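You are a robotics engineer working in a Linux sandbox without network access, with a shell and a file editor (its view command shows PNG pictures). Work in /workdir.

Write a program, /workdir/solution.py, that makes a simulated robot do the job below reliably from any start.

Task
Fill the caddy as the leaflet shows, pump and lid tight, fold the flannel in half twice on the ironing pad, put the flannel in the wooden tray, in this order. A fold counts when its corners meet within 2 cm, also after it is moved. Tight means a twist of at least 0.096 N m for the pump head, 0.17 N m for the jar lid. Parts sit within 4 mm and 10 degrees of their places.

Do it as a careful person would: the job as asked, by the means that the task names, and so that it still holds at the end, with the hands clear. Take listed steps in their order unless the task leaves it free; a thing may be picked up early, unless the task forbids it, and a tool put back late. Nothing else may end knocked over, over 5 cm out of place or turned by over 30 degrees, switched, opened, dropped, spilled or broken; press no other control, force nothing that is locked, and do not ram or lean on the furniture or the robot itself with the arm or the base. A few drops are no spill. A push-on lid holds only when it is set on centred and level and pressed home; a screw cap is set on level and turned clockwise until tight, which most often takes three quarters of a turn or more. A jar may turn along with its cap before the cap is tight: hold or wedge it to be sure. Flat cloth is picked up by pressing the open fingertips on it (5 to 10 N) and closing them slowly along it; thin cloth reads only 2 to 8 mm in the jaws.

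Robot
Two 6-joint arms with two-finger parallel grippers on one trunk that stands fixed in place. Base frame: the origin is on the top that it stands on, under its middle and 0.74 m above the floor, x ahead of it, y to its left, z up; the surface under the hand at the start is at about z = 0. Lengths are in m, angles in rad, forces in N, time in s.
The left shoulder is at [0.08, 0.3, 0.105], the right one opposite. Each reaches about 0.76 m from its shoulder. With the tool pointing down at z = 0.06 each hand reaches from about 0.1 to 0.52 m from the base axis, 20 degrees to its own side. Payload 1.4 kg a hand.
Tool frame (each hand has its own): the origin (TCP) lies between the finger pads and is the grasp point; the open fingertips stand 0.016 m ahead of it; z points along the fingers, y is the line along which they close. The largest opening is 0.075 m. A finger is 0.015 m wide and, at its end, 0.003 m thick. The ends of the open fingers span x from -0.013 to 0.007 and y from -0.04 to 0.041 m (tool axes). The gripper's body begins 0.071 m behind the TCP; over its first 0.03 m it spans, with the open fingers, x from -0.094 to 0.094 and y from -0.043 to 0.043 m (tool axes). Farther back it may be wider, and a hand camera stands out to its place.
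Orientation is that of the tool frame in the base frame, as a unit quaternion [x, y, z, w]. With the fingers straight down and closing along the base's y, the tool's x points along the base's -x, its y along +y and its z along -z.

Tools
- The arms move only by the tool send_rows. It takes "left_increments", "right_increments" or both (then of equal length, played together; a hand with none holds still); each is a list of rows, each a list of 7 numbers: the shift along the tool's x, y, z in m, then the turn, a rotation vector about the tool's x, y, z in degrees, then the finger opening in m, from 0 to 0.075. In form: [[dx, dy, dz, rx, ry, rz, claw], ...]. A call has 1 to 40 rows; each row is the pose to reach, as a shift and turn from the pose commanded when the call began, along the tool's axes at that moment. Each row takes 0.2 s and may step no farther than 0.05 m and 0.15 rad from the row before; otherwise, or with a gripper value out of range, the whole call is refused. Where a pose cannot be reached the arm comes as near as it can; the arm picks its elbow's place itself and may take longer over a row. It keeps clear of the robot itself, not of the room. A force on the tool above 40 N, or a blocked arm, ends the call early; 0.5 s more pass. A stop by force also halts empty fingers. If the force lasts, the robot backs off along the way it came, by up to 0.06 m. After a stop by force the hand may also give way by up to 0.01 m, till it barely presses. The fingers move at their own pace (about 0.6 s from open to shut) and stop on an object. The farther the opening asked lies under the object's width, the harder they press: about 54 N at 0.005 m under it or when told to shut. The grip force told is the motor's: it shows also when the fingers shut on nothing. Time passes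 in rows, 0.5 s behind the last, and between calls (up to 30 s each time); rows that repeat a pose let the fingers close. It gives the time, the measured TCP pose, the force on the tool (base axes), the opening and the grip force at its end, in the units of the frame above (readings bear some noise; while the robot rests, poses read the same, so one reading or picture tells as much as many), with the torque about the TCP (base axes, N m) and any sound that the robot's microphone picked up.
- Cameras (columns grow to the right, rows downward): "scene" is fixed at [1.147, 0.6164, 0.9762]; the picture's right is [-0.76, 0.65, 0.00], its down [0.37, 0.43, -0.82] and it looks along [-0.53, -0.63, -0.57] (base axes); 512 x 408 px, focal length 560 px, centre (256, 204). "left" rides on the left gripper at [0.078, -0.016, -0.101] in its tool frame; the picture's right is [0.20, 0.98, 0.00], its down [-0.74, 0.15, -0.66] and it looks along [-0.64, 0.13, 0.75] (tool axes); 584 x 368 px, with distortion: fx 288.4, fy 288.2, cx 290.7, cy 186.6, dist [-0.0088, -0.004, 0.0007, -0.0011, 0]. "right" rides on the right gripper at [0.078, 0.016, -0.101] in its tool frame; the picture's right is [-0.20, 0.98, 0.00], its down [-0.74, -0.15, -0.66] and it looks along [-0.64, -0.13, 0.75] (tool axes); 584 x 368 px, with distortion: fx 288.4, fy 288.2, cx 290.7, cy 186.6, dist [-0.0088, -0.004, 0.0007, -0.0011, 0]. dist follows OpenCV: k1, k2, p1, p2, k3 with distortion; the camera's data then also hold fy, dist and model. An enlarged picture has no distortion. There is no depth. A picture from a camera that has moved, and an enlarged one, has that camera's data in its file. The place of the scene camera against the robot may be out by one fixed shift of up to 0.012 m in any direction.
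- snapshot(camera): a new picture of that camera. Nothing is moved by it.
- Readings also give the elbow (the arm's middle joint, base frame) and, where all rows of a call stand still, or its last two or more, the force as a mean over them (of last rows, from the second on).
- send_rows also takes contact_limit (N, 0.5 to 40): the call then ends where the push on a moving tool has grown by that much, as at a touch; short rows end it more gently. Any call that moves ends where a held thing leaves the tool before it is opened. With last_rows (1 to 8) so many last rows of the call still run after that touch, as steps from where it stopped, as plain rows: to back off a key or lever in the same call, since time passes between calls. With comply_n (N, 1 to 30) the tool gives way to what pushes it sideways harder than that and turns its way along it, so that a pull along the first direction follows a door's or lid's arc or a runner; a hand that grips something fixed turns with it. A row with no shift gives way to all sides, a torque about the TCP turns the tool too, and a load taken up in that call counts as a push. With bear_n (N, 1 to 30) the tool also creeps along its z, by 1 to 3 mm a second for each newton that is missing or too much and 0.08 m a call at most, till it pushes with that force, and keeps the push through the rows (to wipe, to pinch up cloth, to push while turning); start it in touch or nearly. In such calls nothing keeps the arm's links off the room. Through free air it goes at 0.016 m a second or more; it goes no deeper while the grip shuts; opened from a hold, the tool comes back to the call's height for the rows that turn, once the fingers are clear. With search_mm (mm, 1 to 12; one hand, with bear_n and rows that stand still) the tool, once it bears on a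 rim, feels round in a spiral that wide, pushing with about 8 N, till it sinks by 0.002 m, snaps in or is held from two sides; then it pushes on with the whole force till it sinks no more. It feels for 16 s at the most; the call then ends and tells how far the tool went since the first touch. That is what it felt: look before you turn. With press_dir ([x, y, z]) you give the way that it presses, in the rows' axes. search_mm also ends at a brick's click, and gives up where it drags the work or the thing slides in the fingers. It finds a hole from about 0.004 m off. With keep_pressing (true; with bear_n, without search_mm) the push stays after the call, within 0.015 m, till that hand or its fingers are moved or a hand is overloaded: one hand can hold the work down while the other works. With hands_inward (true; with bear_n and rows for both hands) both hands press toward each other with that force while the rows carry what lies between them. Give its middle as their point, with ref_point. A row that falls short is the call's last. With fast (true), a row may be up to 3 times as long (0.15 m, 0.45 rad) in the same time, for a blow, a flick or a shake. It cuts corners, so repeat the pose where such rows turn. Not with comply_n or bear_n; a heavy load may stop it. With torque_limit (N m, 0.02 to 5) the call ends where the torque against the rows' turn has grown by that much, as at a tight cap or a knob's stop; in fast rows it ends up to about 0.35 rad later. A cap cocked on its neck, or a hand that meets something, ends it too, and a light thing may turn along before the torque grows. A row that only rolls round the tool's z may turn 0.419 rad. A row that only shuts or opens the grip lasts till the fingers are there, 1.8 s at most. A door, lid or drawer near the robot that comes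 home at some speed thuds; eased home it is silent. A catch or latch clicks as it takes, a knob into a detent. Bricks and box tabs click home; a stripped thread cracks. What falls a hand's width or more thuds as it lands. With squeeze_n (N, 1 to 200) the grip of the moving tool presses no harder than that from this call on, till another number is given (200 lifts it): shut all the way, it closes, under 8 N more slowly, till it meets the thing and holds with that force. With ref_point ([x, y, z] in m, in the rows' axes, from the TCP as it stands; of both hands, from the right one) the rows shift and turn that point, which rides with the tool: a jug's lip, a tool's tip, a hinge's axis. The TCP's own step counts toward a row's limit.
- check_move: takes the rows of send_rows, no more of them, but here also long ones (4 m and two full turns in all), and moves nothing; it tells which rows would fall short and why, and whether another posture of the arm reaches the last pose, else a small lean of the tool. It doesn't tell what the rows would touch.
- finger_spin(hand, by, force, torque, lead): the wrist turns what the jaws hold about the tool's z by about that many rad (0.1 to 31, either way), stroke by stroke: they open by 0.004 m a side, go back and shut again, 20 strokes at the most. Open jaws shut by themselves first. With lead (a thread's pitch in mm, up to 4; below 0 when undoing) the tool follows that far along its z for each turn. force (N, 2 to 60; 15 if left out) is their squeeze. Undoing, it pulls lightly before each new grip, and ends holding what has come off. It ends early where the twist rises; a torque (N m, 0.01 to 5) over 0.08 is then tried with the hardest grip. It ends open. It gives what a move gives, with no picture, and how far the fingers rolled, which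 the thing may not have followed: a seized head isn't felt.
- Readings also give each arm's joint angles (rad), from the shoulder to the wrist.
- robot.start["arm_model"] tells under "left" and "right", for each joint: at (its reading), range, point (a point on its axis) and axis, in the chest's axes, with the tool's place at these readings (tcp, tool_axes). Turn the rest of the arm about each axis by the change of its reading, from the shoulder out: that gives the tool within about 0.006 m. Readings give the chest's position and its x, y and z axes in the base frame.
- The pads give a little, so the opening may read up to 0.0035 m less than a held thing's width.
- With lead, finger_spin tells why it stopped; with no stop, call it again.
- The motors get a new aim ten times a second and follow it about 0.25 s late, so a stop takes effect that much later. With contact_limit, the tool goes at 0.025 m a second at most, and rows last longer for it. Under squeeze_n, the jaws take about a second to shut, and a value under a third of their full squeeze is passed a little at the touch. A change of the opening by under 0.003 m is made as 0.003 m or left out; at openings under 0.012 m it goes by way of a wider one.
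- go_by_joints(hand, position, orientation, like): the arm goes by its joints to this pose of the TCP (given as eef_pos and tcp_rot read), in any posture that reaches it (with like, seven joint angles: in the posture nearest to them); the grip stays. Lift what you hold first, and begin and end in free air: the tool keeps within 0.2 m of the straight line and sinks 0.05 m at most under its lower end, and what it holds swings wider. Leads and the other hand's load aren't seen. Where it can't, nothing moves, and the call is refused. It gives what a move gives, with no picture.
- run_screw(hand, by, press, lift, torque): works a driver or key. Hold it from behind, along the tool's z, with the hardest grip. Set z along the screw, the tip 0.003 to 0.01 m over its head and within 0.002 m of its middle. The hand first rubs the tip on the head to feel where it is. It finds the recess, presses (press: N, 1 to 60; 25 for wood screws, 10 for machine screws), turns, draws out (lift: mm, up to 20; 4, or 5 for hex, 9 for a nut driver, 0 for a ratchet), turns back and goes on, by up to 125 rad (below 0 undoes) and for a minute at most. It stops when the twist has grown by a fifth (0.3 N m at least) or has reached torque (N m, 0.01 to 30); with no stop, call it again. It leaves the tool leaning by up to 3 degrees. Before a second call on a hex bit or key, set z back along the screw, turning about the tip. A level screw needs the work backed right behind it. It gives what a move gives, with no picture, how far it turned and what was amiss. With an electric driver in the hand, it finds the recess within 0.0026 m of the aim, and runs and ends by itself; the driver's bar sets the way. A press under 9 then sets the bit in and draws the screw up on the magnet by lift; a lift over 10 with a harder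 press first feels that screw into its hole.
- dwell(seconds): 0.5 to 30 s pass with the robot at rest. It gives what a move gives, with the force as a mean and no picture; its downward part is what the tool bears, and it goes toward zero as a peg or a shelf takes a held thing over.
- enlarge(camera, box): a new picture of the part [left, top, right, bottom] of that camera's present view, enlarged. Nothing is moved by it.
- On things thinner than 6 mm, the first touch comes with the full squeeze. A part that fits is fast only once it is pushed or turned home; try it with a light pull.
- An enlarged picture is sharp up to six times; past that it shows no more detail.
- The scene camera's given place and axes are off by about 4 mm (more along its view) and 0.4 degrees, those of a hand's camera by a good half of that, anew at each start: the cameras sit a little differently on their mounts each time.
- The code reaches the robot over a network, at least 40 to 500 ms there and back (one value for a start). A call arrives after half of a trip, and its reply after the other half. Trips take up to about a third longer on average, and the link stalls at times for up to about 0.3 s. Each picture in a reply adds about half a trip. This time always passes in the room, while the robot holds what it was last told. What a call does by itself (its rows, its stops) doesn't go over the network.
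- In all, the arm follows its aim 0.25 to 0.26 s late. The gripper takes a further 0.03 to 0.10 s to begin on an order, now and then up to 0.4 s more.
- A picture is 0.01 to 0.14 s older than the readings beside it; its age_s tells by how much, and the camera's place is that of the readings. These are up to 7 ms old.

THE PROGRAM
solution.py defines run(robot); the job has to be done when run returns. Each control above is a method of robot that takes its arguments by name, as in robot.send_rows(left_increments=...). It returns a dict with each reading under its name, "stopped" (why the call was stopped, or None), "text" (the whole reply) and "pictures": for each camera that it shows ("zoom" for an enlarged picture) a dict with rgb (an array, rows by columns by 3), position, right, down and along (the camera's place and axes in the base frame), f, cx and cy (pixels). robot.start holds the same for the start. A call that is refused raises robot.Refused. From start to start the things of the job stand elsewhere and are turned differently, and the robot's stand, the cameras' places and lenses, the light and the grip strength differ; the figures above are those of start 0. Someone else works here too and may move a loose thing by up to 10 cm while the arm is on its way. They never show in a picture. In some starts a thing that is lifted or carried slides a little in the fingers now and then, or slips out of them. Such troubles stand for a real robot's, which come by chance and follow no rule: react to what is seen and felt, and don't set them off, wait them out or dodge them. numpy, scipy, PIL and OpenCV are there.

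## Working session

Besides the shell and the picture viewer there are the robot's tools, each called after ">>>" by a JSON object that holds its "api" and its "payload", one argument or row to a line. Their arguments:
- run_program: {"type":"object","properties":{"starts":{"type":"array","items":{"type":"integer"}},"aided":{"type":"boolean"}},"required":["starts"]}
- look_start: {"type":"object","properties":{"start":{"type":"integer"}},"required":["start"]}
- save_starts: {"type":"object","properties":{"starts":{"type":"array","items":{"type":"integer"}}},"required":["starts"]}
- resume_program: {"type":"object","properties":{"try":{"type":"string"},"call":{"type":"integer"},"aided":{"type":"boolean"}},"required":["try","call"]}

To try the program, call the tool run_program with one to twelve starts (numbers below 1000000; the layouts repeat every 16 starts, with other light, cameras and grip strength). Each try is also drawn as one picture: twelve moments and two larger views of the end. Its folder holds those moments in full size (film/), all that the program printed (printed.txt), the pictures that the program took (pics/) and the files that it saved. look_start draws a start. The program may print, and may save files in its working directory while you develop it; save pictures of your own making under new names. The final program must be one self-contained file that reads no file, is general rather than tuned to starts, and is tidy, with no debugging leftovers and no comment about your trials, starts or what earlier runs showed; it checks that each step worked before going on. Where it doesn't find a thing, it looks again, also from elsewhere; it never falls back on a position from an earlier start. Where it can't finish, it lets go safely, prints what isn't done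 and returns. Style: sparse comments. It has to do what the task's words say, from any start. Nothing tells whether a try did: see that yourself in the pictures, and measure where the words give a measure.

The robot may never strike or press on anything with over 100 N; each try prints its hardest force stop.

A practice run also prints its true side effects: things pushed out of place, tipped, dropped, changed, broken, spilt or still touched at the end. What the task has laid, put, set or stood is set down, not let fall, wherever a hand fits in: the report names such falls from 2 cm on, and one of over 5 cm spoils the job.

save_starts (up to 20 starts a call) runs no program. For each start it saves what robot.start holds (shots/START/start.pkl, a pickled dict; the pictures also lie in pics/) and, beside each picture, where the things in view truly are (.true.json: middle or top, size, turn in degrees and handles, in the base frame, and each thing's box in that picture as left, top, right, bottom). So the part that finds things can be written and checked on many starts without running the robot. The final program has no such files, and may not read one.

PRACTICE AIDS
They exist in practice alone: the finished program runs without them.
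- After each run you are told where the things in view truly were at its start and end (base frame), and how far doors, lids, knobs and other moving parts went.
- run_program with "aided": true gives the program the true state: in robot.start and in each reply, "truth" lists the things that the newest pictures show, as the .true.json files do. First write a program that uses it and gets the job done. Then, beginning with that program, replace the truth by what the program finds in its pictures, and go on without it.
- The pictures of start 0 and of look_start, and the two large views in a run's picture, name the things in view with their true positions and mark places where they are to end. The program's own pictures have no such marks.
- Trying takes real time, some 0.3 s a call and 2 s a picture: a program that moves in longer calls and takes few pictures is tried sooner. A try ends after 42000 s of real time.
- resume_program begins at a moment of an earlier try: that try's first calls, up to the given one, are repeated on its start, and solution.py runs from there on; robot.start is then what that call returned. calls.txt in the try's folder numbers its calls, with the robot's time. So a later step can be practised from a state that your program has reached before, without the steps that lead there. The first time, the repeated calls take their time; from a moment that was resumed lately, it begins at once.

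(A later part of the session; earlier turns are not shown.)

```bash
cd /workdir; cat src/p1_geo.py src/p5_arm.py
```

```text
"""Fill the guest caddy, fold the flannel twice and lay it in the wooden tray.

Edge models of the things are fitted to the scene and hand pictures in one filter, which also
learns how far the arms' readings are off. Every move is planned against that map.
"""
from collections import namedtuple
from functools import cached_property

import cv2
import numpy as np
from numpy.linalg import inv, norm
from scipy.sparse.csgraph import dijkstra
from scipy.spatial import ConvexHull
from scipy.spatial.transform import Rotation

MM = 1e-3
DEG = np.pi / 180
X, Y, Z = np.eye(3)
RANDOM = np.random.default_rng(0)


class Trouble(Exception):
    """A step did not work out."""


# ---------------------------------------------------------------- poses

def unit(v):
    return v / np.maximum(norm(v, axis=-1, keepdims=True), 1e-12)


def wrap(angle, period=2 * np.pi):
    return (angle + period / 2) % period - period / 2


def small(twist):
    """Pose from a shift and a rotation vector."""
    twist = np.asarray(twist, float)
    rows = twist.reshape(-1, 6)
    T = np.tile(np.eye(4), (len(rows), 1, 1))
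    T[:, :3, :3] = Rotation.from_rotvec(rows[:, 3:]).as_matrix()
    T[:, :3, 3] = rows[:, :3]
    return T.reshape(*twist.shape[:-1], 4, 4)


def shift(p):
    p = np.asarray(p, float)
    T = np.tile(np.eye(4), (*p.shape[:-1], 1, 1))
    T[..., :3, 3] = p
    return T


def turn(axis, angle):
    return small(np.multiply.outer(angle, np.r_[0, 0, 0, axis]))


def frame(rotation, p):
    T = shift(p)
    T[:3, :3] = rotation.as_matrix()
    return T


def between(A, B):
    """The twist, in A's axes, that takes A to B."""
    D = inv(A) @ B
    turned = Rotation.from_matrix(D[..., :3, :3].reshape(-1, 3, 3)).as_rotvec()
    return np.concatenate([D[..., :3, 3], turned.reshape(*D.shape[:-2], 3)], -1)


def carry(T, points):
    return points @ np.swapaxes(T[..., :3, :3], -1, -2) + T[..., None, :3, 3]


def adjoint(T):
    R = T[:3, :3]
    return np.block([[R, np.cross(T[:3, 3], R.T).T], [np.zeros((3, 3)), R]])


def place_of(T):
    return T[..., :3, 3]


def yaw_of(T):
    return np.arctan2(T[..., 1, 0] - T[..., 0, 1], T[..., 0, 0] + T[..., 1, 1])


def tilt_of(T):
    return np.arccos(np.clip(T[..., 2, 2], -1, 1))


def upright(T):
    return shift(place_of(T)) @ turn(Z, yaw_of(T))


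def raised(T, height):
    return shift(np.multiply.outer(height, Z)) @ T


def aimed(yaw, pitch):
    """Fingers down, then swung out by pitch toward the bearing yaw."""
    return turn(Z, yaw) @ turn(Y, np.pi - np.asarray(pitch))


def spread(shift_sd, turn_sd):
    return np.diag(np.r_[np.broadcast_to(shift_sd, 3) * MM, np.broadcast_to(turn_sd, 3) * DEG] ** 2)


# ---------------------------------------------------------------- the arms

FINGER_SKIN = np.vstack([skin(piece, step) for piece, step in zip(FINGER, (4, 8, 16))])
FINGER_SLACK = np.interp(FINGER_SKIN[:, 2], (-0.06, 0), (3 * MM, 0))
LINK_SKINS = [(joint, skin(piece, 28)) for joint, piece in LINKS[2:]]
TIP = np.array([-1, 0, 11]) * MM
END = np.array([-1, 0, 16]) * MM
OPEN = 0.075
MARGIN = 10 * MM


class Arm:
    """Kinematics with the learnt errors of the readings, and moves given as true tool poses."""

    AXES = (Z, Y, Y, Y, X, Z)

    def __init__(self, robot, name, world):
        self.robot, self.name, self.world, self.lens = robot, name, world, name + ' lens'
        self.claw, self.gripping, self.held, self.q = OPEN, False, None, None
        self.measure(robot.start['arm_model'][name], np.array(robot.start['chest position']))
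        side = 1 if name == 'right' else -1
        self.body = [np.array(piece) * MM for piece in hand_pieces(side)]
        self.body_skin = np.vstack([skin(piece, 14) for piece in hand_pieces(side)])
        world.arms[name] = self
        world.set(name + ' base', turn(Y, -1.2 * DEG), spread((8, 6, 5), (0.4, 0.3, 0.4)))
        world.set(name + ' offsets', np.zeros(6), np.diag((np.array([0.8, 0.8, 1.8, 2.5, 2.5, 2.8]) * DEG) ** 2))
        world.set(name + ' sag', np.array([0, 0.07, 0, 0.5, 0.08, 0]) * DEG,
                  np.diag((np.array([0.01, 0.03, 0.1, 0.2, 0.15, 0.01]) * DEG) ** 2))
        world.set(name + ' play', np.eye(4), spread(0.6, 0.12))
        self.take(robot.start)
        self.command = self.reading
        self.mount = inv(self.reading) @ lens_pose(robot.start['pictures'][name])
        world.set(self.lens, self.mount, spread((2, 2, 3), 0.2), name)

    def measure(self, model, chest):
        used = [0, 1, 3, 4, 5, 6]
        point, axis = np.array(model['point'])[used] + chest, np.array(model['axis'])[used]
        tool = frame(Rotation.from_matrix(np.array(model['tool_axes']).T), np.array(model['tcp']) + chest)
        self.foot = np.r_[point[0, :2], point[1, 2]]
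        self.lengths = (norm(point[1] - self.foot), norm(point[2] - point[1]), norm(point[3] - point[2]),
                        norm(np.cross(point[4] - point[3], axis[4])))
        self.wrist = carry(inv(tool), point[4:5] + axis[4] * ((point[3] - point[4]) @ axis[4]))[0] * [1, 0, 1]
        q = self.solve(tool)
        sign = np.sign([F[:3, :3] @ a @ b for F, a, b in zip(self.frames(q), self.AXES, axis)])
        reach = np.array(model['range'])[used] - np.array(model['at'])[used, None]
        self.limits = np.sort(q[:, None] + sign[:, None] * reach)
        self.limits[2, 0] = 0.12

    def frames(self, q):
        out, upper, fore, link = self.lengths
        steps = self.foot, out * X, upper * Z, fore * Z, link * Z, 0 * Z
        T, frames = np.eye(4), []
        for step, axis, angle in zip(steps, self.AXES, np.moveaxis(q, -1, 0)):
            T = T @ shift(step) @ turn(axis, angle)
            frames.append(T)
        return frames + [T @ shift(-self.wrist)]

    def solve(self, T):
        out, upper, fore, link = self.lengths
        W = place_of(T @ shift(self.wrist)) - self.foot
        bearing = np.arctan2(W[..., 1], W[..., 0])
        R = turn(Z, -bearing) @ T
        lean = np.arctan2(R[..., 0, 2], R[..., 2, 2]) % (2 * np.pi)
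        r = np.hypot(W[..., 0], W[..., 1]) - out - link * np.sin(lean)
        h = W[..., 2] - link * np.cos(lean)
        elbow = np.arccos(np.clip((r * r + h * h - upper ** 2 - fore ** 2) / (2 * upper * fore), -1, 1))
        shoulder = np.arctan2(r, h) - np.arctan2(fore * np.sin(elbow), upper + fore * np.cos(elbow))
        return np.stack([bearing, shoulder, elbow, lean - shoulder - elbow, -np.arcsin(np.clip(R[..., 1, 2], -1, 1)),
                         np.arctan2(R[..., 1, 0], R[..., 1, 1])], -1)

    @staticmethod
    def load(q):
        """Rough torque of the arm's weight at each joint."""
        a, b, c = np.moveaxis(np.cumsum(q[..., 1:4], -1), -1, 0)
        wrist = np.sin(c) * (1.1 + 0.55 * np.cos(q[..., 4]))
        elbow = wrist + 5.1 * np.sin(b)
        return np.stack([0 * a, elbow + 8.3 * np.sin(a), elbow, wrist, -0.55 * np.cos(c) * np.sin(q[..., 4]), 0 * a], -1)

    def bend(self, q):
        return self.world.value[self.name + ' offsets'] + self.world.value[self.name + ' sag'] * self.load(q)

    def true_frames(self, q):
        return [self.world.value[self.name + ' base'] @ F for F in self.frames(q + self.bend(q))]

    def locate(self):
        value, slot = self.world.value, self.world.slot
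        frames = self.true_frames(self.q)
        T = frames[-1] @ value[self.name + ' play']
        screws = np.array([adjoint(F)[:, 3:] @ axis for F, axis in zip(frames, self.AXES)]).T
        J = np.zeros((6, len(self.world.cov)))
        for part, block in (('base', adjoint(value[self.name + ' base'])), ('offsets', screws),
                            ('sag', screws * self.load(self.q)), ('play', adjoint(T))):
            J[:, slot[self.name + ' ' + part]] = block
        return T, J

    @property
    def pose(self):
        return self.locate()[0]

    @property
    def tip(self):
        return tips(self.pose)

    @property
    def halted(self):
        return self.reply['stopped'] or 'out of reach' in self.reply['text'] and 'out of reach'

    def tool(self, q):
        return self.true_frames(q)[-1] @ self.world.value[self.name + ' play']

    def joints(self, T):
        """The joint readings that put the tool truly at T, and how far they keep from their limits."""
        value = self.world.value
        true = self.solve(inv(value[self.name + ' base']) @ T @ inv(value[self.name + ' play']))
        q = true - self.bend(true - self.bend(true))
        room = np.minimum(q - self.limits[:, 0], self.limits[:, 1] - q).min(-1)
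        return q, np.minimum(room, true[..., 2] - self.limits[2, 0])

    @staticmethod
    def fingers(T, width):
        return [T @ np.diag([1, side, 1, 1]) @ shift(width / 2 * Y) for side in (1, -1)]

    def pieces(self, own=False):
        T = self.pose
        pieces = [carry(F, np.array(piece) * MM) for F in self.fingers(T, self.width) for piece in FINGER]
        if own:
            return pieces + [carry(T, self.body[0])]
        frames = self.true_frames(self.q)
        return pieces + [carry(T, piece) for piece in self.body] + [carry(frames[j], piece * MM) for j, piece in LINKS]

    def take(self, reply):
        self.reply = reply
        self.width = reply[self.name + '_gripper_width']
        self.read(frame(Rotation.from_quat(reply[self.name + '_tcp_rot']), reply[self.name + '_eef_pos']))

    def read(self, reading):
        self.reading, q = reading, self.solve(reading)
        if self.q is not None:
            moved = np.minimum(abs(q - self.q).max() / 0.3, 1)
            self.world.loosen(self.name + ' play', moved * spread(0.5, 0.1))
        self.q = q

    def clearance(self, T, width, allow=None, load=None):
        """For each tool pose, the gap between the arm and all things; below zero where it can't reach."""
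        poses = T.reshape(-1, 4, 4)
        q, room = self.joints(poses)
        gap, able = np.minimum(room, 0) - FAR, np.flatnonzero(room > 0.02)
        hand = [carry(F, FINGER_SKIN) for F in self.fingers(np.eye(4), width)] + [self.body_skin]
        slack = [FINGER_SLACK, FINGER_SLACK, np.full(len(self.body_skin), 4 * MM)]
        if load is not None:
            hand, slack = hand + [load], slack + [np.zeros(len(load))]
        slack = np.concatenate(slack + [np.full(len(points), 8 * MM) for _, points in LINK_SKINS])
        for first in range(0, len(able), 300):
            some = able[first:first + 300]
            frames = self.true_frames(q[some])
            P = [carry(poses[some], np.vstack(hand))] + [carry(frames[j], points) for j, points in LINK_SKINS]
            gap[some] = (self.world.distance(np.concatenate(P, 1), allow or {}, self) - slack).min(1)
        return gap.reshape(T.shape[:-2])

    def sweep(self, a, b, shares):
        return self.tool(a + np.outer(shares, b - a))

    def within_reach(self, path):
        """The path with the hand swung out about its fingertips as far as the joints need it."""
        def swung(angles):
            axes = unit(np.cross(tips(path) - self.foot, Z)) * angles[..., None]
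            return posed(small(np.concatenate([0 * axes, axes], -1)) @ path, tips(path))

        angles = np.arange(0, 52, 2)[:, None] * DEG + np.zeros(len(path))
        need = angles[(np.minimum(self.joints(swung(angles))[1], 0.2) - 0.02 * angles).argmax(0), 0]
        gone = np.r_[0, np.cumsum(norm(np.diff(tips(path), axis=0), axis=1))]
        return swung((need - 4 * abs(gone[:, None] - gone)).max(1))

    def route(self, goal):
        """A clear way to the goal: the shortest through a random road map, checked edge by edge."""
        load = carry(self.world.value[self.held], SHAPES[self.held].skin) if self.held else None
        width = self.width if self.gripping else max(self.width, self.claw)
        ends = np.array([self.pose, goal])
        marks = np.array([[0, 0, 0.016], [0.09, 0, -0.11], [-0.09, 0, -0.08]])
        least = np.clip(self.clearance(ends, width, load=load), -FAR, MARGIN) - MM

        def lacks(T):
            away = norm(carry(T, marks)[:, None] - carry(ends, marks), axis=-1).max(-1)
            need = np.minimum((least + 0.15 * away).min(1), MARGIN)
            free = self.clearance(T, width, load=load)
            return (np.where(free > -FAR, free, np.where(away.min(1) < 0.02, FAR, -1)) < need)

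        def steps(a, b):
            T = carry(self.sweep(a, b, np.linspace(0, 1, 9)), marks)
            return int(norm(np.diff(T, axis=0), axis=-1).max(1).sum() / (12 * MM)) + 2

        nodes, verdicts = np.array([self.q, self.joints(goal)[0]]), {}
        for count in (0, 60, 200, 500):
            share = RANDOM.uniform(-0.3, 1.3, (count, 1)).clip(0, 1)
            q = RANDOM.uniform(0.2, 1, (count, 1)) * RANDOM.normal(0, (0.2, 0.15, 0.2, 0.25, 0.15, 0.5), (count, 6))
            q[:, 1] -= RANDOM.uniform(0.1, 0.5, count)
            if not count:
                share, q = np.repeat([[0], [0.5], [1]], 4, 0), np.outer(np.tile([0.1, 0.2, 0.3, 0.42], 3), -np.eye(6)[1])
            q = np.clip(q + nodes[0] + share * (nodes[1] - nodes[0]), self.limits[:, 0] + 0.1, self.limits[:, 1] - 0.1)
            T = self.true_frames(q)[-1]
            level = tilt_of(T @ self.world.value[self.held]) < 30 * DEG if self.held else True
            nodes = np.vstack([nodes, q[level & ~lacks(T)]])
            cost = norm((nodes[:, None] - nodes) * [2, 2, 1.5, 1, 1, 0.7], axis=-1)
            cost = (cost + 0.15 * cost ** 2 + 0.25) * (1 - np.eye(len(nodes)))
            for (a, b), clear in verdicts.items():
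                cost[a, b] = cost[b, a] = cost[a, b] * clear
            for _ in range(60):
                length, before = dijkstra(cost, indices=1, return_predecessors=True)
                if np.isinf(length[0]):
                    break
                way = [0]
                while way[-1] != 1:
                    way.append(before[way[-1]])
                for a, b in zip(way, way[1:]):
                    if (a, b) not in verdicts:
                        shares = np.linspace(0, 1, steps(nodes[a], nodes[b]) + 1)[1:-1]
                        verdicts[a, b] = not lacks(self.sweep(nodes[a], nodes[b], shares)).any()
                    if not verdicts[a, b]:
                        cost[a, b] = cost[b, a] = 0
                        break
                else:
                    return np.vstack([paced(self.sweep(nodes[a], nodes[b], np.linspace(0, 1, 300)))
                                      for a, b in zip(way, way[1:])])
        raise Trouble('the %s hand finds no clear way' % self.name)

    def rows(self, path, trust=0.3):
        """Rows count from the last command; trust is how much of the present lag behind it is made up for."""
        self.command = self.command @ small(trust * between(self.command, self.reading))
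        steps = between(self.command, self.frames(self.joints(np.array(path))[0])[-1])
        return np.c_[steps[:, :3], steps[:, 3:] / DEG, np.full(len(steps), self.claw)].tolist()

    def moved(self, rows, reply):
        self.take(reply)
        self.command = self.command @ small(np.array(rows[-1][:6]) * ([1] * 3 + [DEG] * 3))
        lag = between(self.command, self.reading)
        if self.halted or norm(lag[:3]) > 7 * MM or norm(lag[3:]) > 2 * DEG:
            self.command = self.reading

    def send(self, rows, **options):
        self.moved(rows, self.robot.send_rows(**{self.name + '_increments': rows}, **options))
        if 'bear_n' in options:
            self.command = self.reading
        return not self.halted

    def follow(self, path, trust=0.3, **options):
        """Sends the poses as rows; tells whether all of them ran."""
        return all(self.send(self.rows(path[i:i + 40], trust * (i == 0)), **options) for i in range(0, len(path), 40))

    def go(self, goal):
        if not self.follow(self.route(goal)):
            raise Trouble('the %s hand was stopped on its way: %s' % (self.name, self.halted))

    def glide(self, goal, step=0.03, **options):
        return self.follow(paced(straight(self.pose, goal), step), **options)

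    def settle(self, goal, point=TIP, within=0.5 * MM, tries=6):
        """Creeps up on a pose against the joints' friction, till a point of the tool is there."""
        for _ in range(tries):
            miss = (carry(goal, point[None]) - carry(self.pose, point[None]))[0]
            if norm(miss * [1, 1, 0.5]) < within and norm(between(self.pose, goal)[3:]) < DEG:
                return
            self.glide(goal, trust=0.8)

    def jaws(self, claw, squeeze=None):
        self.claw, self.gripping = float(min(claw, OPEN)), squeeze is not None
        self.send([[0] * 6 + [self.claw]] * 2, **({'squeeze_n': squeeze} if squeeze else {}))


def straight(A, B):
    return A @ small(np.outer(np.linspace(0, 1, 200), between(A, B)))


def paced(poses, step=0.035, angle=0.115):
    """Rows out of a dense run of poses, easing in and out."""
    moves = between(poses[:-1], poses[1:])
    gone = np.r_[0, np.cumsum(np.maximum(norm(moves[:, :3], axis=1) / step, norm(moves[:, 3:], axis=1) / angle))]
    n = int(gone[-1]) + 1 + (gone[-1] > 0.3) + (gone[-1] > 1)
    pace = np.minimum(np.minimum(np.arange(1, n + 1), np.arange(n, 0, -1)) / 2, 1)
    index = np.searchsorted(gone, gone[-1] * np.cumsum(pace)[:-1] / pace.sum())
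    return poses[np.r_[index, -1]]


def tips(T):
    return carry(T, END[None])[..., 0, :]


def posed(T, tip):
    return shift(tip - tips(T)) @ T


def leaned(T, toward, degrees):
    return posed(turn(np.cross(toward, Z), degrees * DEG) @ T, tips(T))


def through(poses):
    """A dense path on which the fingertips go straight from pose to pose."""
    shares = np.linspace(0, 1, 31)[1:, None]
    return np.vstack([posed(A @ small(shares * between(A, B)), tips(A) + shares * (tips(B) - tips(A)))
                      for A, B in zip(poses, poses[1:])])


def move(ways, step=12 * MM, trust=0.3):
    """Moves the hands together, each through as many poses of its own; tells whether they got there."""
    joints = {arm: np.vstack([arm.q, arm.joints(arm.within_reach(through([arm.pose, *way])))[0]]) for arm, way in ways.items()}
    twists = np.array([between(arm.tool(q[:-1]), arm.tool(q[1:])) for arm, q in joints.items()])
    gone = np.r_[0, np.cumsum(np.maximum(norm(twists[..., :3], axis=-1) / step, norm(twists[..., 3:], axis=-1) / 0.085).max(0))]
    marks = np.linspace(0, gone[-1], int(gone[-1]) + 2)[1:]
    for first in range(0, len(marks), 40):
        if not play({arm: arm.tool(np.transpose([np.interp(marks[first:first + 40], gone, angle) for angle in q.T]))
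                     for arm, q in joints.items()}, trust * (first == 0)):
            return False
    return True


def play(paths, trust=0):
    rows = {arm: arm.rows(path, trust) for arm, path in paths.items()}
    reply = next(iter(rows)).robot.send_rows(**{arm.name + '_increments': rows[arm] for arm in rows})
    for arm in rows:
        arm.moved(rows[arm], reply)
    return not arm.halted
```

```bash
cd /workdir; cat src/p6_eyes.py src/p7_job.py src/p9_run.py
```

```text
# ---------------------------------------------------------------- looking

Part = namedtuple('Part', 'base seat depth grip widths squeeze')
PARTS = {  # in the leaflet's order; mm: its seat on the base, how deep it sinks in, fingertips over its foot, widths
    'bottle': Part('caddy', (0, WELLS[0], 6), 12, 40, [50], 40),
    'pump': Part('bottle', (0, 0, 87), 58, 4, [30.6], 35),
    'jar': Part('caddy', (0, WELLS[1], 6), 12, 16, [50], 40),
    'lid': Part('jar', (0, 0, 32), 10, 3.5, [52], 40),
    'holder': Part('caddy', (0, WELLS[2], 6), 12, 15.5, [50], 35),
    'dish': Part('caddy', (0, 101.7, 6), 7, 8.5, [55], 35),
    'rest': Part('dish', (0, 0, 10.5), 5.5, 7.5, [45], 25),
    'tealight': Part('holder', (0, 0, 26), 7, 8, [38], 12),
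    'soap': Part('rest', (0, 0, 16), 0, 4, [42, 65], 15),
    'shade': Part('holder', (0, 0, 27), 14, 26, [51], 20)}
LOOSE = ['bottle', 'lid', 'dish', 'rest', 'holder', 'tealight', 'jar', 'soap', 'block', 'shade']
NOZZLE = np.flatnonzero(np.isclose(abs(SHAPES['pump'].radii), 3.2 * MM))
SURE = 0.55


def seat_of(name):
    """The part's place in its base's frame."""
    return shift(np.array(PARTS[name].seat) * MM) @ turn(Z, 90 * DEG * (name == 'dish'))


class Eyes:
    """Takes pictures and keeps the map up to date with them."""

    def __init__(self, robot, world):
        self.robot, self.world, self.leaflet_seen = robot, world, False
        self.whole = View(robot.start['pictures']['scene'], 'scene')
        world.set('scene', self.whole.T, spread(8, 0.4))

    def zoom(self, points):
        self.whole.T = self.world['scene']
        uv = self.whole.project(np.array(points))
        half = max((np.ptp(uv, axis=0) / self.whole.size).max(), 1 / 6) * self.whole.size / 2
        half = np.minimum(half, self.whole.size / 2)
        middle = np.clip((uv.min(0) + uv.max(0)) / 2, half, self.whole.size - half)
        reply = self.robot.enlarge(camera='scene', box=np.r_[middle - half, middle + half].tolist())
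        return View(reply['pictures']['zoom'], 'scene')

    def around(self, T, reach, height=0.06):
        return self.zoom(place_of(T) + [[x, y, z] for x in (-reach, reach) for y in (-reach, reach) for z in (0, height)])

    def scene(self):
        return View(self.robot.snapshot(camera='scene')['pictures']['scene'], 'scene')

    def bench(self):
        """The caddy and the parts in front of it."""
        middle = place_of(self.world['caddy']) * [1, 1, 0]
        points = [place_of(self.world[name]) for name in LOOSE if name in self.world.things]
        if len(points) < len(LOOSE):
            points += [middle + (0.29, y, 0) for y in (-0.15, 0.15)]
        points += [middle + (0, y, 0) for y in (-0.1, 0.1)]
        return self.zoom([p + corner for p in points for corner in ((0.05, 0.05, 0), (0.05, -0.05, 0), (-0.05, 0.05, 0.06),
                                                                    (-0.05, -0.05, 0.06))])

    def hand(self, arm):
        picture = self.robot.snapshot(camera=arm.name)['pictures'][arm.name]
        arm.read(lens_pose(picture) @ inv(arm.mount))
        return View(picture, arm.lens)

    @staticmethod
    def agreement(views, names):
        """The share of the visible edge points of these things that lie on edges, and how much of them is visible."""
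        matches = [view.match[name] for view in views for name in names if name in view.match]
        count = sum(map(len, matches))
        return sum(m.sum() for m in matches) / max(count, 1), count / sum(len(SHAPES[name].points) for name in names)

    def fit(self, views):
        """Fits the map to the views; where a hand's camera isn't where it was expected, finds it first."""
        world, state = self.world, self.world.state()
        world.fit(views)
        for arm in world.arms.values():
            for view in views:
                fixed = [name for name in world.things if name not in (arm.held, 'leaflet')]
                if view.camera == arm.lens and self.agreement([view], fixed)[0] < 0.55:
                    first, merit = world.state(), self.agreement([view], fixed)[0]
                    world.restore(state)
                    world.loosen(arm.name + ' play', spread(2, 0.7))
                    world.fit(views, world.align(view))
                    if self.agreement([view], fixed)[0] < merit + 0.05:
                        world.restore(state)
                        world.fit(views)

    def look(self, views):
        """Updates the map; returns the things that are no longer where they were."""
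        world = self.world
        for name in world.things:
            world.loosen(name, spread(0.7, 1) if world.parent[name] in world.arms else spread((0.1, 0.1, 0), (0, 0, 0.05)))
        state = world.state()
        self.fit(views)
        moved = {}
        for name in world.things:
            share, seen = self.agreement(views, [name])
            if name != 'leaflet' and seen > 0.12 and share < 0.42:
                here = world.search(name, views, world[name][None], np.zeros(6))[1]
                T, merit = self.relocate(name, views)
                if merit > max(here + 0.12 * len(views), 0.4 * len(views)):
                    moved[name] = T
        if moved:
            world.restore(state)
            for name, T in moved.items():
                parent = world.parent[name]
                world.put(name, T, spread(2, 3) if parent else spread((3, 3, 0.03), (0.02, 0.02, 4)), parent)
            self.fit(views)
        return [name for name in moved if world.parent[name] is None]

    def relocate(self, name, views):
        world = self.world
        if world.parent[name] is None:
            return world.search_table(name, views, world[name], 0.12, 0.5 if name == 'flannel' else np.pi)
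        scatter = np.r_[[3 * MM] * 3, [7 * DEG] * 2, 7 * DEG * (SHAPES[name].period > 0)]
        return world.search(name, views, world[name] @ small(RANDOM.normal(size=(900, 6)) * scatter), scatter / 2)

    def find(self, name, views, about, reach, swing=np.pi, sure=SURE):
        T, merit = self.world.search_table(name, views, about, reach, swing)
        if merit > sure:
            self.world.set(name, T, ON_TABLE)
        return merit > sure

    def find_caddy(self):
        world = self.world
        for reach in (0.25, 0.25, 0.4, 0.4, 0.6, 0.6):
            T = world.search_table('caddy', [self.whole], shift([0.25, -0.55, 0]), reach)[0]
            close = self.around(T, 0.16, 0.02)
            guesses = T @ turn(Z, np.pi * (np.arange(200) % 2)) @ small(RANDOM.normal(size=(200, 6)) * [3, 3, 0, 0, 0, 10] * MM)
            T, merit = world.search('caddy', [close], guesses, (4 * MM, 4 * MM, 0, 0, 0, 0.02))
            if merit > 0.4:
                world.set('caddy', T, ON_TABLE)
                world.fit([self.whole, close])
                return
            self.whole = self.scene()
        raise Trouble('the caddy is not in sight')

    def find_furniture(self, view):
        world, anywhere = self.world, shift([0.25, -0.1, 0])
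        if 'flannel' not in world.things:
            self.find('flannel', [view], anywhere, 0.5, 0.5)
        if 'pad' not in world.things and 'flannel' in world.things:
            self.find('pad', [view], world['flannel'], 0.04, 0.2, 0.3)
        if 'tray' not in world.things:
            self.find('tray', [view], anywhere, 0.5)
        if not self.leaflet_seen:
            behind = world['caddy'] @ shift(-0.17 * X)
            self.leaflet_seen = self.find('leaflet', [view], behind @ shift(-0.03 * X), 0.16, 0.4)
            if not self.leaflet_seen:
                world.set('leaflet', behind, ON_TABLE)

    def find_parts(self, views):
        world = self.world
        for name in LOOSE:
            if name not in world.things:
                self.find(name, views, shift(0.1 * X) @ world['caddy'], 0.35, sure=SURE * len(views) ** 0.5)
        if 'block' in world.things and 'pump' not in world.things:
            ahead = wrap(yaw_of(world['block']), np.pi / 2) - yaw_of(world['block'])
            world.set('pump', shift(54 * MM * Z) @ turn(Z, ahead), spread(0.7, (0.3, 0.3, 3)), 'block')

    def forget_doubtful(self, views):
        for name in LOOSE:
            if name in self.world.things and any(share < 0.42 and seen > 0.2 for share, seen in (
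                    self.agreement([view], [name]) for view in views)):
                self.world.forget(name)

    def find_nozzle(self, views):
        world = self.world
        T, merit = world.search('pump', views, world['pump'] @ turn(Z, np.arange(0, 2 * np.pi, 0.02)), (0, 0, 0, 0, 0, 0.1), NOZZLE)
        parent = world.parent['pump']
        world.put('pump', T, spread(0.7, (0.5, 0.5, 5)), parent)
        return merit
# ---------------------------------------------------------------- the caddy

PITCHES = np.arange(0, 61, 7.5) * DEG
APPROACH = 45 * MM
GOOD_GAP = 8 * MM
CAPS = {'pump': 0.096, 'lid': 0.17}
Grip = namedtuple('Grip', 'merit tool way pitch side width')


def grip_on(height, yaw, pitch):
    """The tool, in a part's frame, with the fingertips at a height over its foot."""
    return shift(np.multiply.outer(height + 5 * np.cos(pitch) + 6 * np.sin(pitch), MM * Z)) @ aimed(yaw, pitch) @ shift(-TIP)


class Caddy:
    """Takes the parts to their places with one hand."""

    def __init__(self, world, eyes, arm):
        self.world, self.eyes, self.arm = world, eyes, arm

    def look(self, focus=None):
        close = self.eyes.bench() if focus is None else self.eyes.around(focus, 0.06)
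        return self.eyes.look([self.eyes.hand(self.arm), close])

    def vantages(self):
        middle = place_of(self.world['caddy']) * [1, 1, 0]
        for x, y, z, yaw in ((0.08, 0.33, 0.18, -55), (0.06, 0.1, 0.19, -30), (0.15, 0.18, 0.19, -70), (0.05, 0, 0.18, -15)):
            poses = shift(middle + (x, y, z)) @ aimed(yaw * DEG, PITCHES)
            able = self.arm.clearance(poses, OPEN) > MARGIN
            if able.any():
                yield poses[able.argmax()]

    def survey(self):
        world, eyes, arm = self.world, self.eyes, self.arm
        eyes.find_caddy()
        views = [eyes.bench(), View(arm.reply['pictures'][arm.name], arm.lens)]
        world.fit(views, world.align(views[1]))
        eyes.find_furniture(eyes.whole)
        eyes.find_parts(views[:1])
        world.fit(views + [eyes.whole])
        for pose in self.vantages():
            arm.go(pose)
            views = [eyes.bench(), eyes.hand(arm)]
            eyes.look(views)
            eyes.forget_doubtful(views)
            whole = eyes.scene()
            eyes.find_furniture(whole)
            eyes.find_parts(views)
            eyes.find_parts(views[:1])
            eyes.look(views + [whole])
            if all(name in world.things for name in SHAPES):
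                return
        raise Trouble('not found: ' + ', '.join(name for name in SHAPES if name not in world.things))

    def best_grip(self, name, poses, pitch, side, spare, lift):
        """Over a part's poses and the turns that make no difference, the grip that has most room."""
        part, period = PARTS[name], SHAPES[name].period % (2 * np.pi)
        yaws = np.arange(0, 2 * np.pi - 0.01, period or 7.5 * DEG) + (1 - side) * np.pi / 2
        tools = (poses.reshape(-1, 1, 4, 4) @ grip_on(part.grip, yaws, pitch)).reshape(-1, 4, 4)
        if name == 'pump' and self.world.parent[name] == 'block':
            tools = tools[nozzle_is_free(inv(poses) @ tools)]
        return self.best_of(name, tools, pitch, side, min(part.widths[side] * MM + 2 * spare, OPEN), lift)

    def best_of(self, name, tools, pitch, side, width, lift):
        allow = {name: 1, PARTS[name].base: 4 * MM}
        room = self.arm.joints(raised(tools[:, None], np.array([0, lift])))[1].min(1)
        able = np.flatnonzero(room > 0.05)
        if not len(able):
            return Grip(-1, None, None, pitch, side, width)
        near = self.arm.clearance(raised(tools[able], 4 * MM), width, allow)
        order = np.argsort(-np.minimum(near, GOOD_GAP) - 0.1 * near - 6 * MM * np.minimum(room[able], 0.4))[:6]
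        near, tools, room = near[order], tools[able[order]], room[able[order]]
        ways = unit(Z - np.array([0, 0.7, 9])[:, None] * tools[:, None, :3, 2])
        steps = shift(ways[:, :, None] * APPROACH * np.array([[0.4], [0.7], [1]]))
        gaps = np.minimum(self.arm.clearance(steps @ tools[:, None, None], width, allow).min(-1), near[:, None])
        merit = np.minimum(gaps, GOOD_GAP) + 0.1 * gaps + (6 * np.minimum(room, 0.4)[:, None] - 3 * pitch - [0, 0.2, 0.4]) * MM
        i, j = np.unravel_index(merit.argmax(), merit.shape)
        return Grip(merit[i, j], tools[i], ways[i, j], pitch, side, width)

    def taking(self, name, poses, pitch, side):
        return self.best_grip(name, poses, pitch, side, 6 * MM, (55 if name == 'pump' else 15) * MM)

    def leaving(self, name, poses, pitch, side):
        return self.best_grip(name, poses, pitch, side, 3.5 * MM, (PARTS[name].depth + 10) * MM)

    def seat(self, name):
        T = self.world[PARTS[name].base] @ seat_of(name)
        return upright(T)

    def plan(self, name):
        """The grip to take a part with, and the spot to set it down on first if no grip gets it home."""
        kinds = [(pitch, side) for side in range(len(PARTS[name].widths)) for pitch in PITCHES]
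        takes = [self.taking(name, upright(self.world[name]), *kind) for kind in kinds]
        leaves = [self.leaving(name, self.seat(name), *kind) for kind in kinds]
        take, leave = max(zip(takes, leaves), key=lambda pair: sum(np.sort([grip.merit for grip in pair]) * (1, 0.2)))
        direct = min(take.merit, leave.merit)
        if direct < 4 * MM:
            for skew in (0, 10 * DEG, 18 * DEG):
                if skew and SHAPES[name].period == np.pi:
                    turned = upright(self.world[name]) @ turn(Z, np.array([-skew, skew]))
                    takes += [self.best_grip(name, turned, *kind, 9 * MM, 15 * MM) for kind in kinds]
                first = max(takes, key=lambda grip: grip.merit)
                if first.merit > 6 * MM:
                    break
            merit, spot = self.spot(name, first, [grip for grip in leaves if grip.merit > max(direct + MM, 0)])
            if min(merit, first.merit) > max(direct + MM, 0):
                return first, spot
        if direct < 0:
            raise Trouble('there is no room to handle the ' + name)
        return take, None

    def spot(self, name, first, seconds):
        """A free spot among the parts where one grip can be changed for another."""
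        spots = shift(RANDOM.uniform((0.08, -0.17, 0), (0.26, 0.17, 0), (2500, 3))) @ upright(self.world['caddy'])
        spots = spots @ turn(Z, RANDOM.uniform(0, np.pi, len(spots)))
        footprint = SHAPES[name].skin[::4] * [1, 1, 0] + 15 * MM * Z
        spots = spots[self.world.distance(carry(spots, footprint), {name: 1}).min(1) > 9 * MM]
        best = -1, None
        for second in seconds:
            yaws = np.pi * np.arange(2) + (1 - second.side) * np.pi / 2
            tools = raised(spots[:, None] @ grip_on(PARTS[name].grip, yaws, second.pitch), APPROACH)
            for T in spots[self.arm.joints(tools)[1].max(1) > 0.05][:30]:
                merit = second.merit + 3 * MM
                for grip in (second, first):
                    merit = min(merit, self.taking(name, T, grip.pitch, grip.side).merit) if merit > best[0] else merit
                best = (merit, T) if merit > best[0] else best
        return best

    def grasp(self, name, grip):
        """Closes the fingers on the part, unless it turns out to stand elsewhere."""
        world, arm, part = self.world, self.arm, PARTS[name]
        tool = inv(upright(world[name])) @ grip.tool
        arm.claw = grip.width
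        arm.go(shift(APPROACH * grip.way) @ grip.tool)
        if self.look():
            return False
        arm.glide(shift(14 * MM * grip.way) @ upright(world[name]) @ tool)
        if self.look(world[name]):
            arm.glide(shift(APPROACH * grip.way) @ arm.pose)
            return False
        goal = upright(world[name]) @ tool
        arm.glide(raised(goal, -1.5 * MM), 5 * MM)
        arm.settle(goal, within=MM, tries=3)
        arm.jaws(0, part.squeeze)
        if not part.widths[grip.side] * MM - 5 * MM < arm.width < grip.width - 7 * MM:
            arm.jaws(grip.width)
            arm.glide(shift(APPROACH * grip.way) @ arm.pose)
            self.look()
            return False
        held = inv(arm.pose) @ world[name]
        skew = wrap(np.arctan2(held[1, 1], held[1, 0]), np.pi / 2) * (SHAPES[name].period == np.pi)
        held = held @ turn(Z, 0.7 * skew)
        held[1, 3] -= carry(held, part.grip * MM * Z[None])[0, 1]
        world.set(name, held, spread(1, (1, 1, 1 + abs(skew) / DEG / 2)), arm.name)
        arm.held = name
        return True

    def pick(self, name, grip):
        if not self.grasp(name, grip):
            return False
        if not self.arm.glide(raised(self.arm.pose, (58 if name == 'pump' else 20) * MM), 15 * MM):
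            raise Trouble('the %s did not come up' % name)
        return True

    def bring(self, name, target, grip, depth):
        """Carries the part over its target and lowers it until it rests; returns how high that is over the target."""
        world, arm = self.world, self.arm
        spin = yaw_of(inv(target()) @ grip.tool @ world.value[name])
        spin -= wrap(spin, np.pi) * (SHAPES[name].period == np.pi)

        def goal(height):
            return raised(target() @ turn(Z, spin), height) @ inv(world.value[name])

        def foot():
            return carry(world.value[name], SHAPES[name].points[:, 2].min() * Z[None])[0]

        arm.go(goal(depth + 16 * MM))
        if self.look():
            arm.go(goal(depth + 16 * MM))
            self.look()
        for _ in range(3):
            arm.glide(goal(depth + 4 * MM), 6 * MM)
            for _ in range(3):
                self.look(target())
                miss = norm(carry(goal(0), foot()[None])[0, :2] - carry(arm.pose, foot()[None])[0, :2])
                arm.settle(goal(depth + 3 * MM), foot())
                if miss < 1.2 * MM:
                    break
            arm.glide(goal(-1.5 * MM), 3 * MM, contact_limit=9)
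            height = (inv(target()) @ world[name])[2, 3]
            if height < max(depth - 3 * MM, 3 * MM):
                break
        return height

    def release(self, name, grip, base):
        world, arm = self.world, self.arm
        arm.jaws(grip.width)
        T, arm.held = upright(world[name]), None
        T[2, 3] = max(self.seat(name)[2, 3], T[2, 3] * (name in CAPS)) if base else 0
        world.put(name, T, spread((1.5, 1.5, 1.5), (2, 2, 2)) if base else spread((2, 2, 0.03), (0.02, 0.02, 3)), base)
        arm.glide(shift(APPROACH * grip.way) @ arm.pose, 15 * MM)
        self.look(T)

    def sweep(self, name, pitches, gripped=False):
        """The grip on a seated cap from which the hand can turn it farthest, and how far."""
        T, yaws = shift(place_of(self.seat(name))), np.arange(-180, 180, 5) * DEG
        width, best = (70 if name == 'pump' else 62) * MM, (0, None)
        for pitch in pitches:
            tools = T @ grip_on(PARTS[name].grip, yaws, pitch)
            gap = self.arm.clearance(tools, width, {name: 1, PARTS[name].base: 4 * MM})
            clear = (gap > 5 * MM) & (self.arm.joints(raised(tools, 4 * MM))[1] > 0.06)
            free = nozzle_is_free(inv(self.world[name]) @ tools) if name == 'pump' and not gripped else clear
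            lift = (PARTS[name].depth + 10) * MM if gripped else 0
            for i in sorted(np.flatnonzero(clear & free), key=lambda i: -np.argmin(clear[i::-1])):
                angle = 5 * DEG * (np.argmin(clear[i::-1]) - 1)
                grip = self.best_of(name, tools[i:i + 1], pitch, 0, width, lift) if angle > best[0] else None
                if grip and grip.merit > 4 * MM:
                    best = angle, grip
        return best

    def install(self, name):
        part = PARTS[name]
        for _ in range(8):
            take, spot = self.plan(name)
            if not self.pick(name, take):
                continue
            target = (lambda: self.seat(name)) if spot is None else (lambda: spot)
            leave = self.leaving(name, target(), take.pitch, take.side)
            self.bring(name, target, leave, part.depth * MM * (spot is None))
            self.release(name, leave, part.base if spot is None else None)
            if spot is None:
                return
        raise Trouble('the %s is not in its place' % name)


def nozzle_is_free(tools):
    """Whether fingers that hold the pump's collar, at these poses in its frame, keep off its nozzle."""
    P = carry(inv(tools), np.linspace(12, 28, 5)[:, None] * MM * X + 35.5 * MM * Z) / MM
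    P[..., 1] = abs(P[..., 1]) - 15.3
    return np.min([convex(piece)(P) for piece in FINGER], axis=(0, 2)) > 6


def run(robot):
    world = Map()
    eyes = Eyes(robot, world)
    right, left = Arm(robot, 'right', world), Arm(robot, 'left', world)
    caddy = Caddy(world, eyes, right)
    caddy.survey()
    for name in PARTS:
        if name not in ('pump', 'lid'):
            caddy.install(name)
    Flannel(world, eyes, right, left).finish()
```

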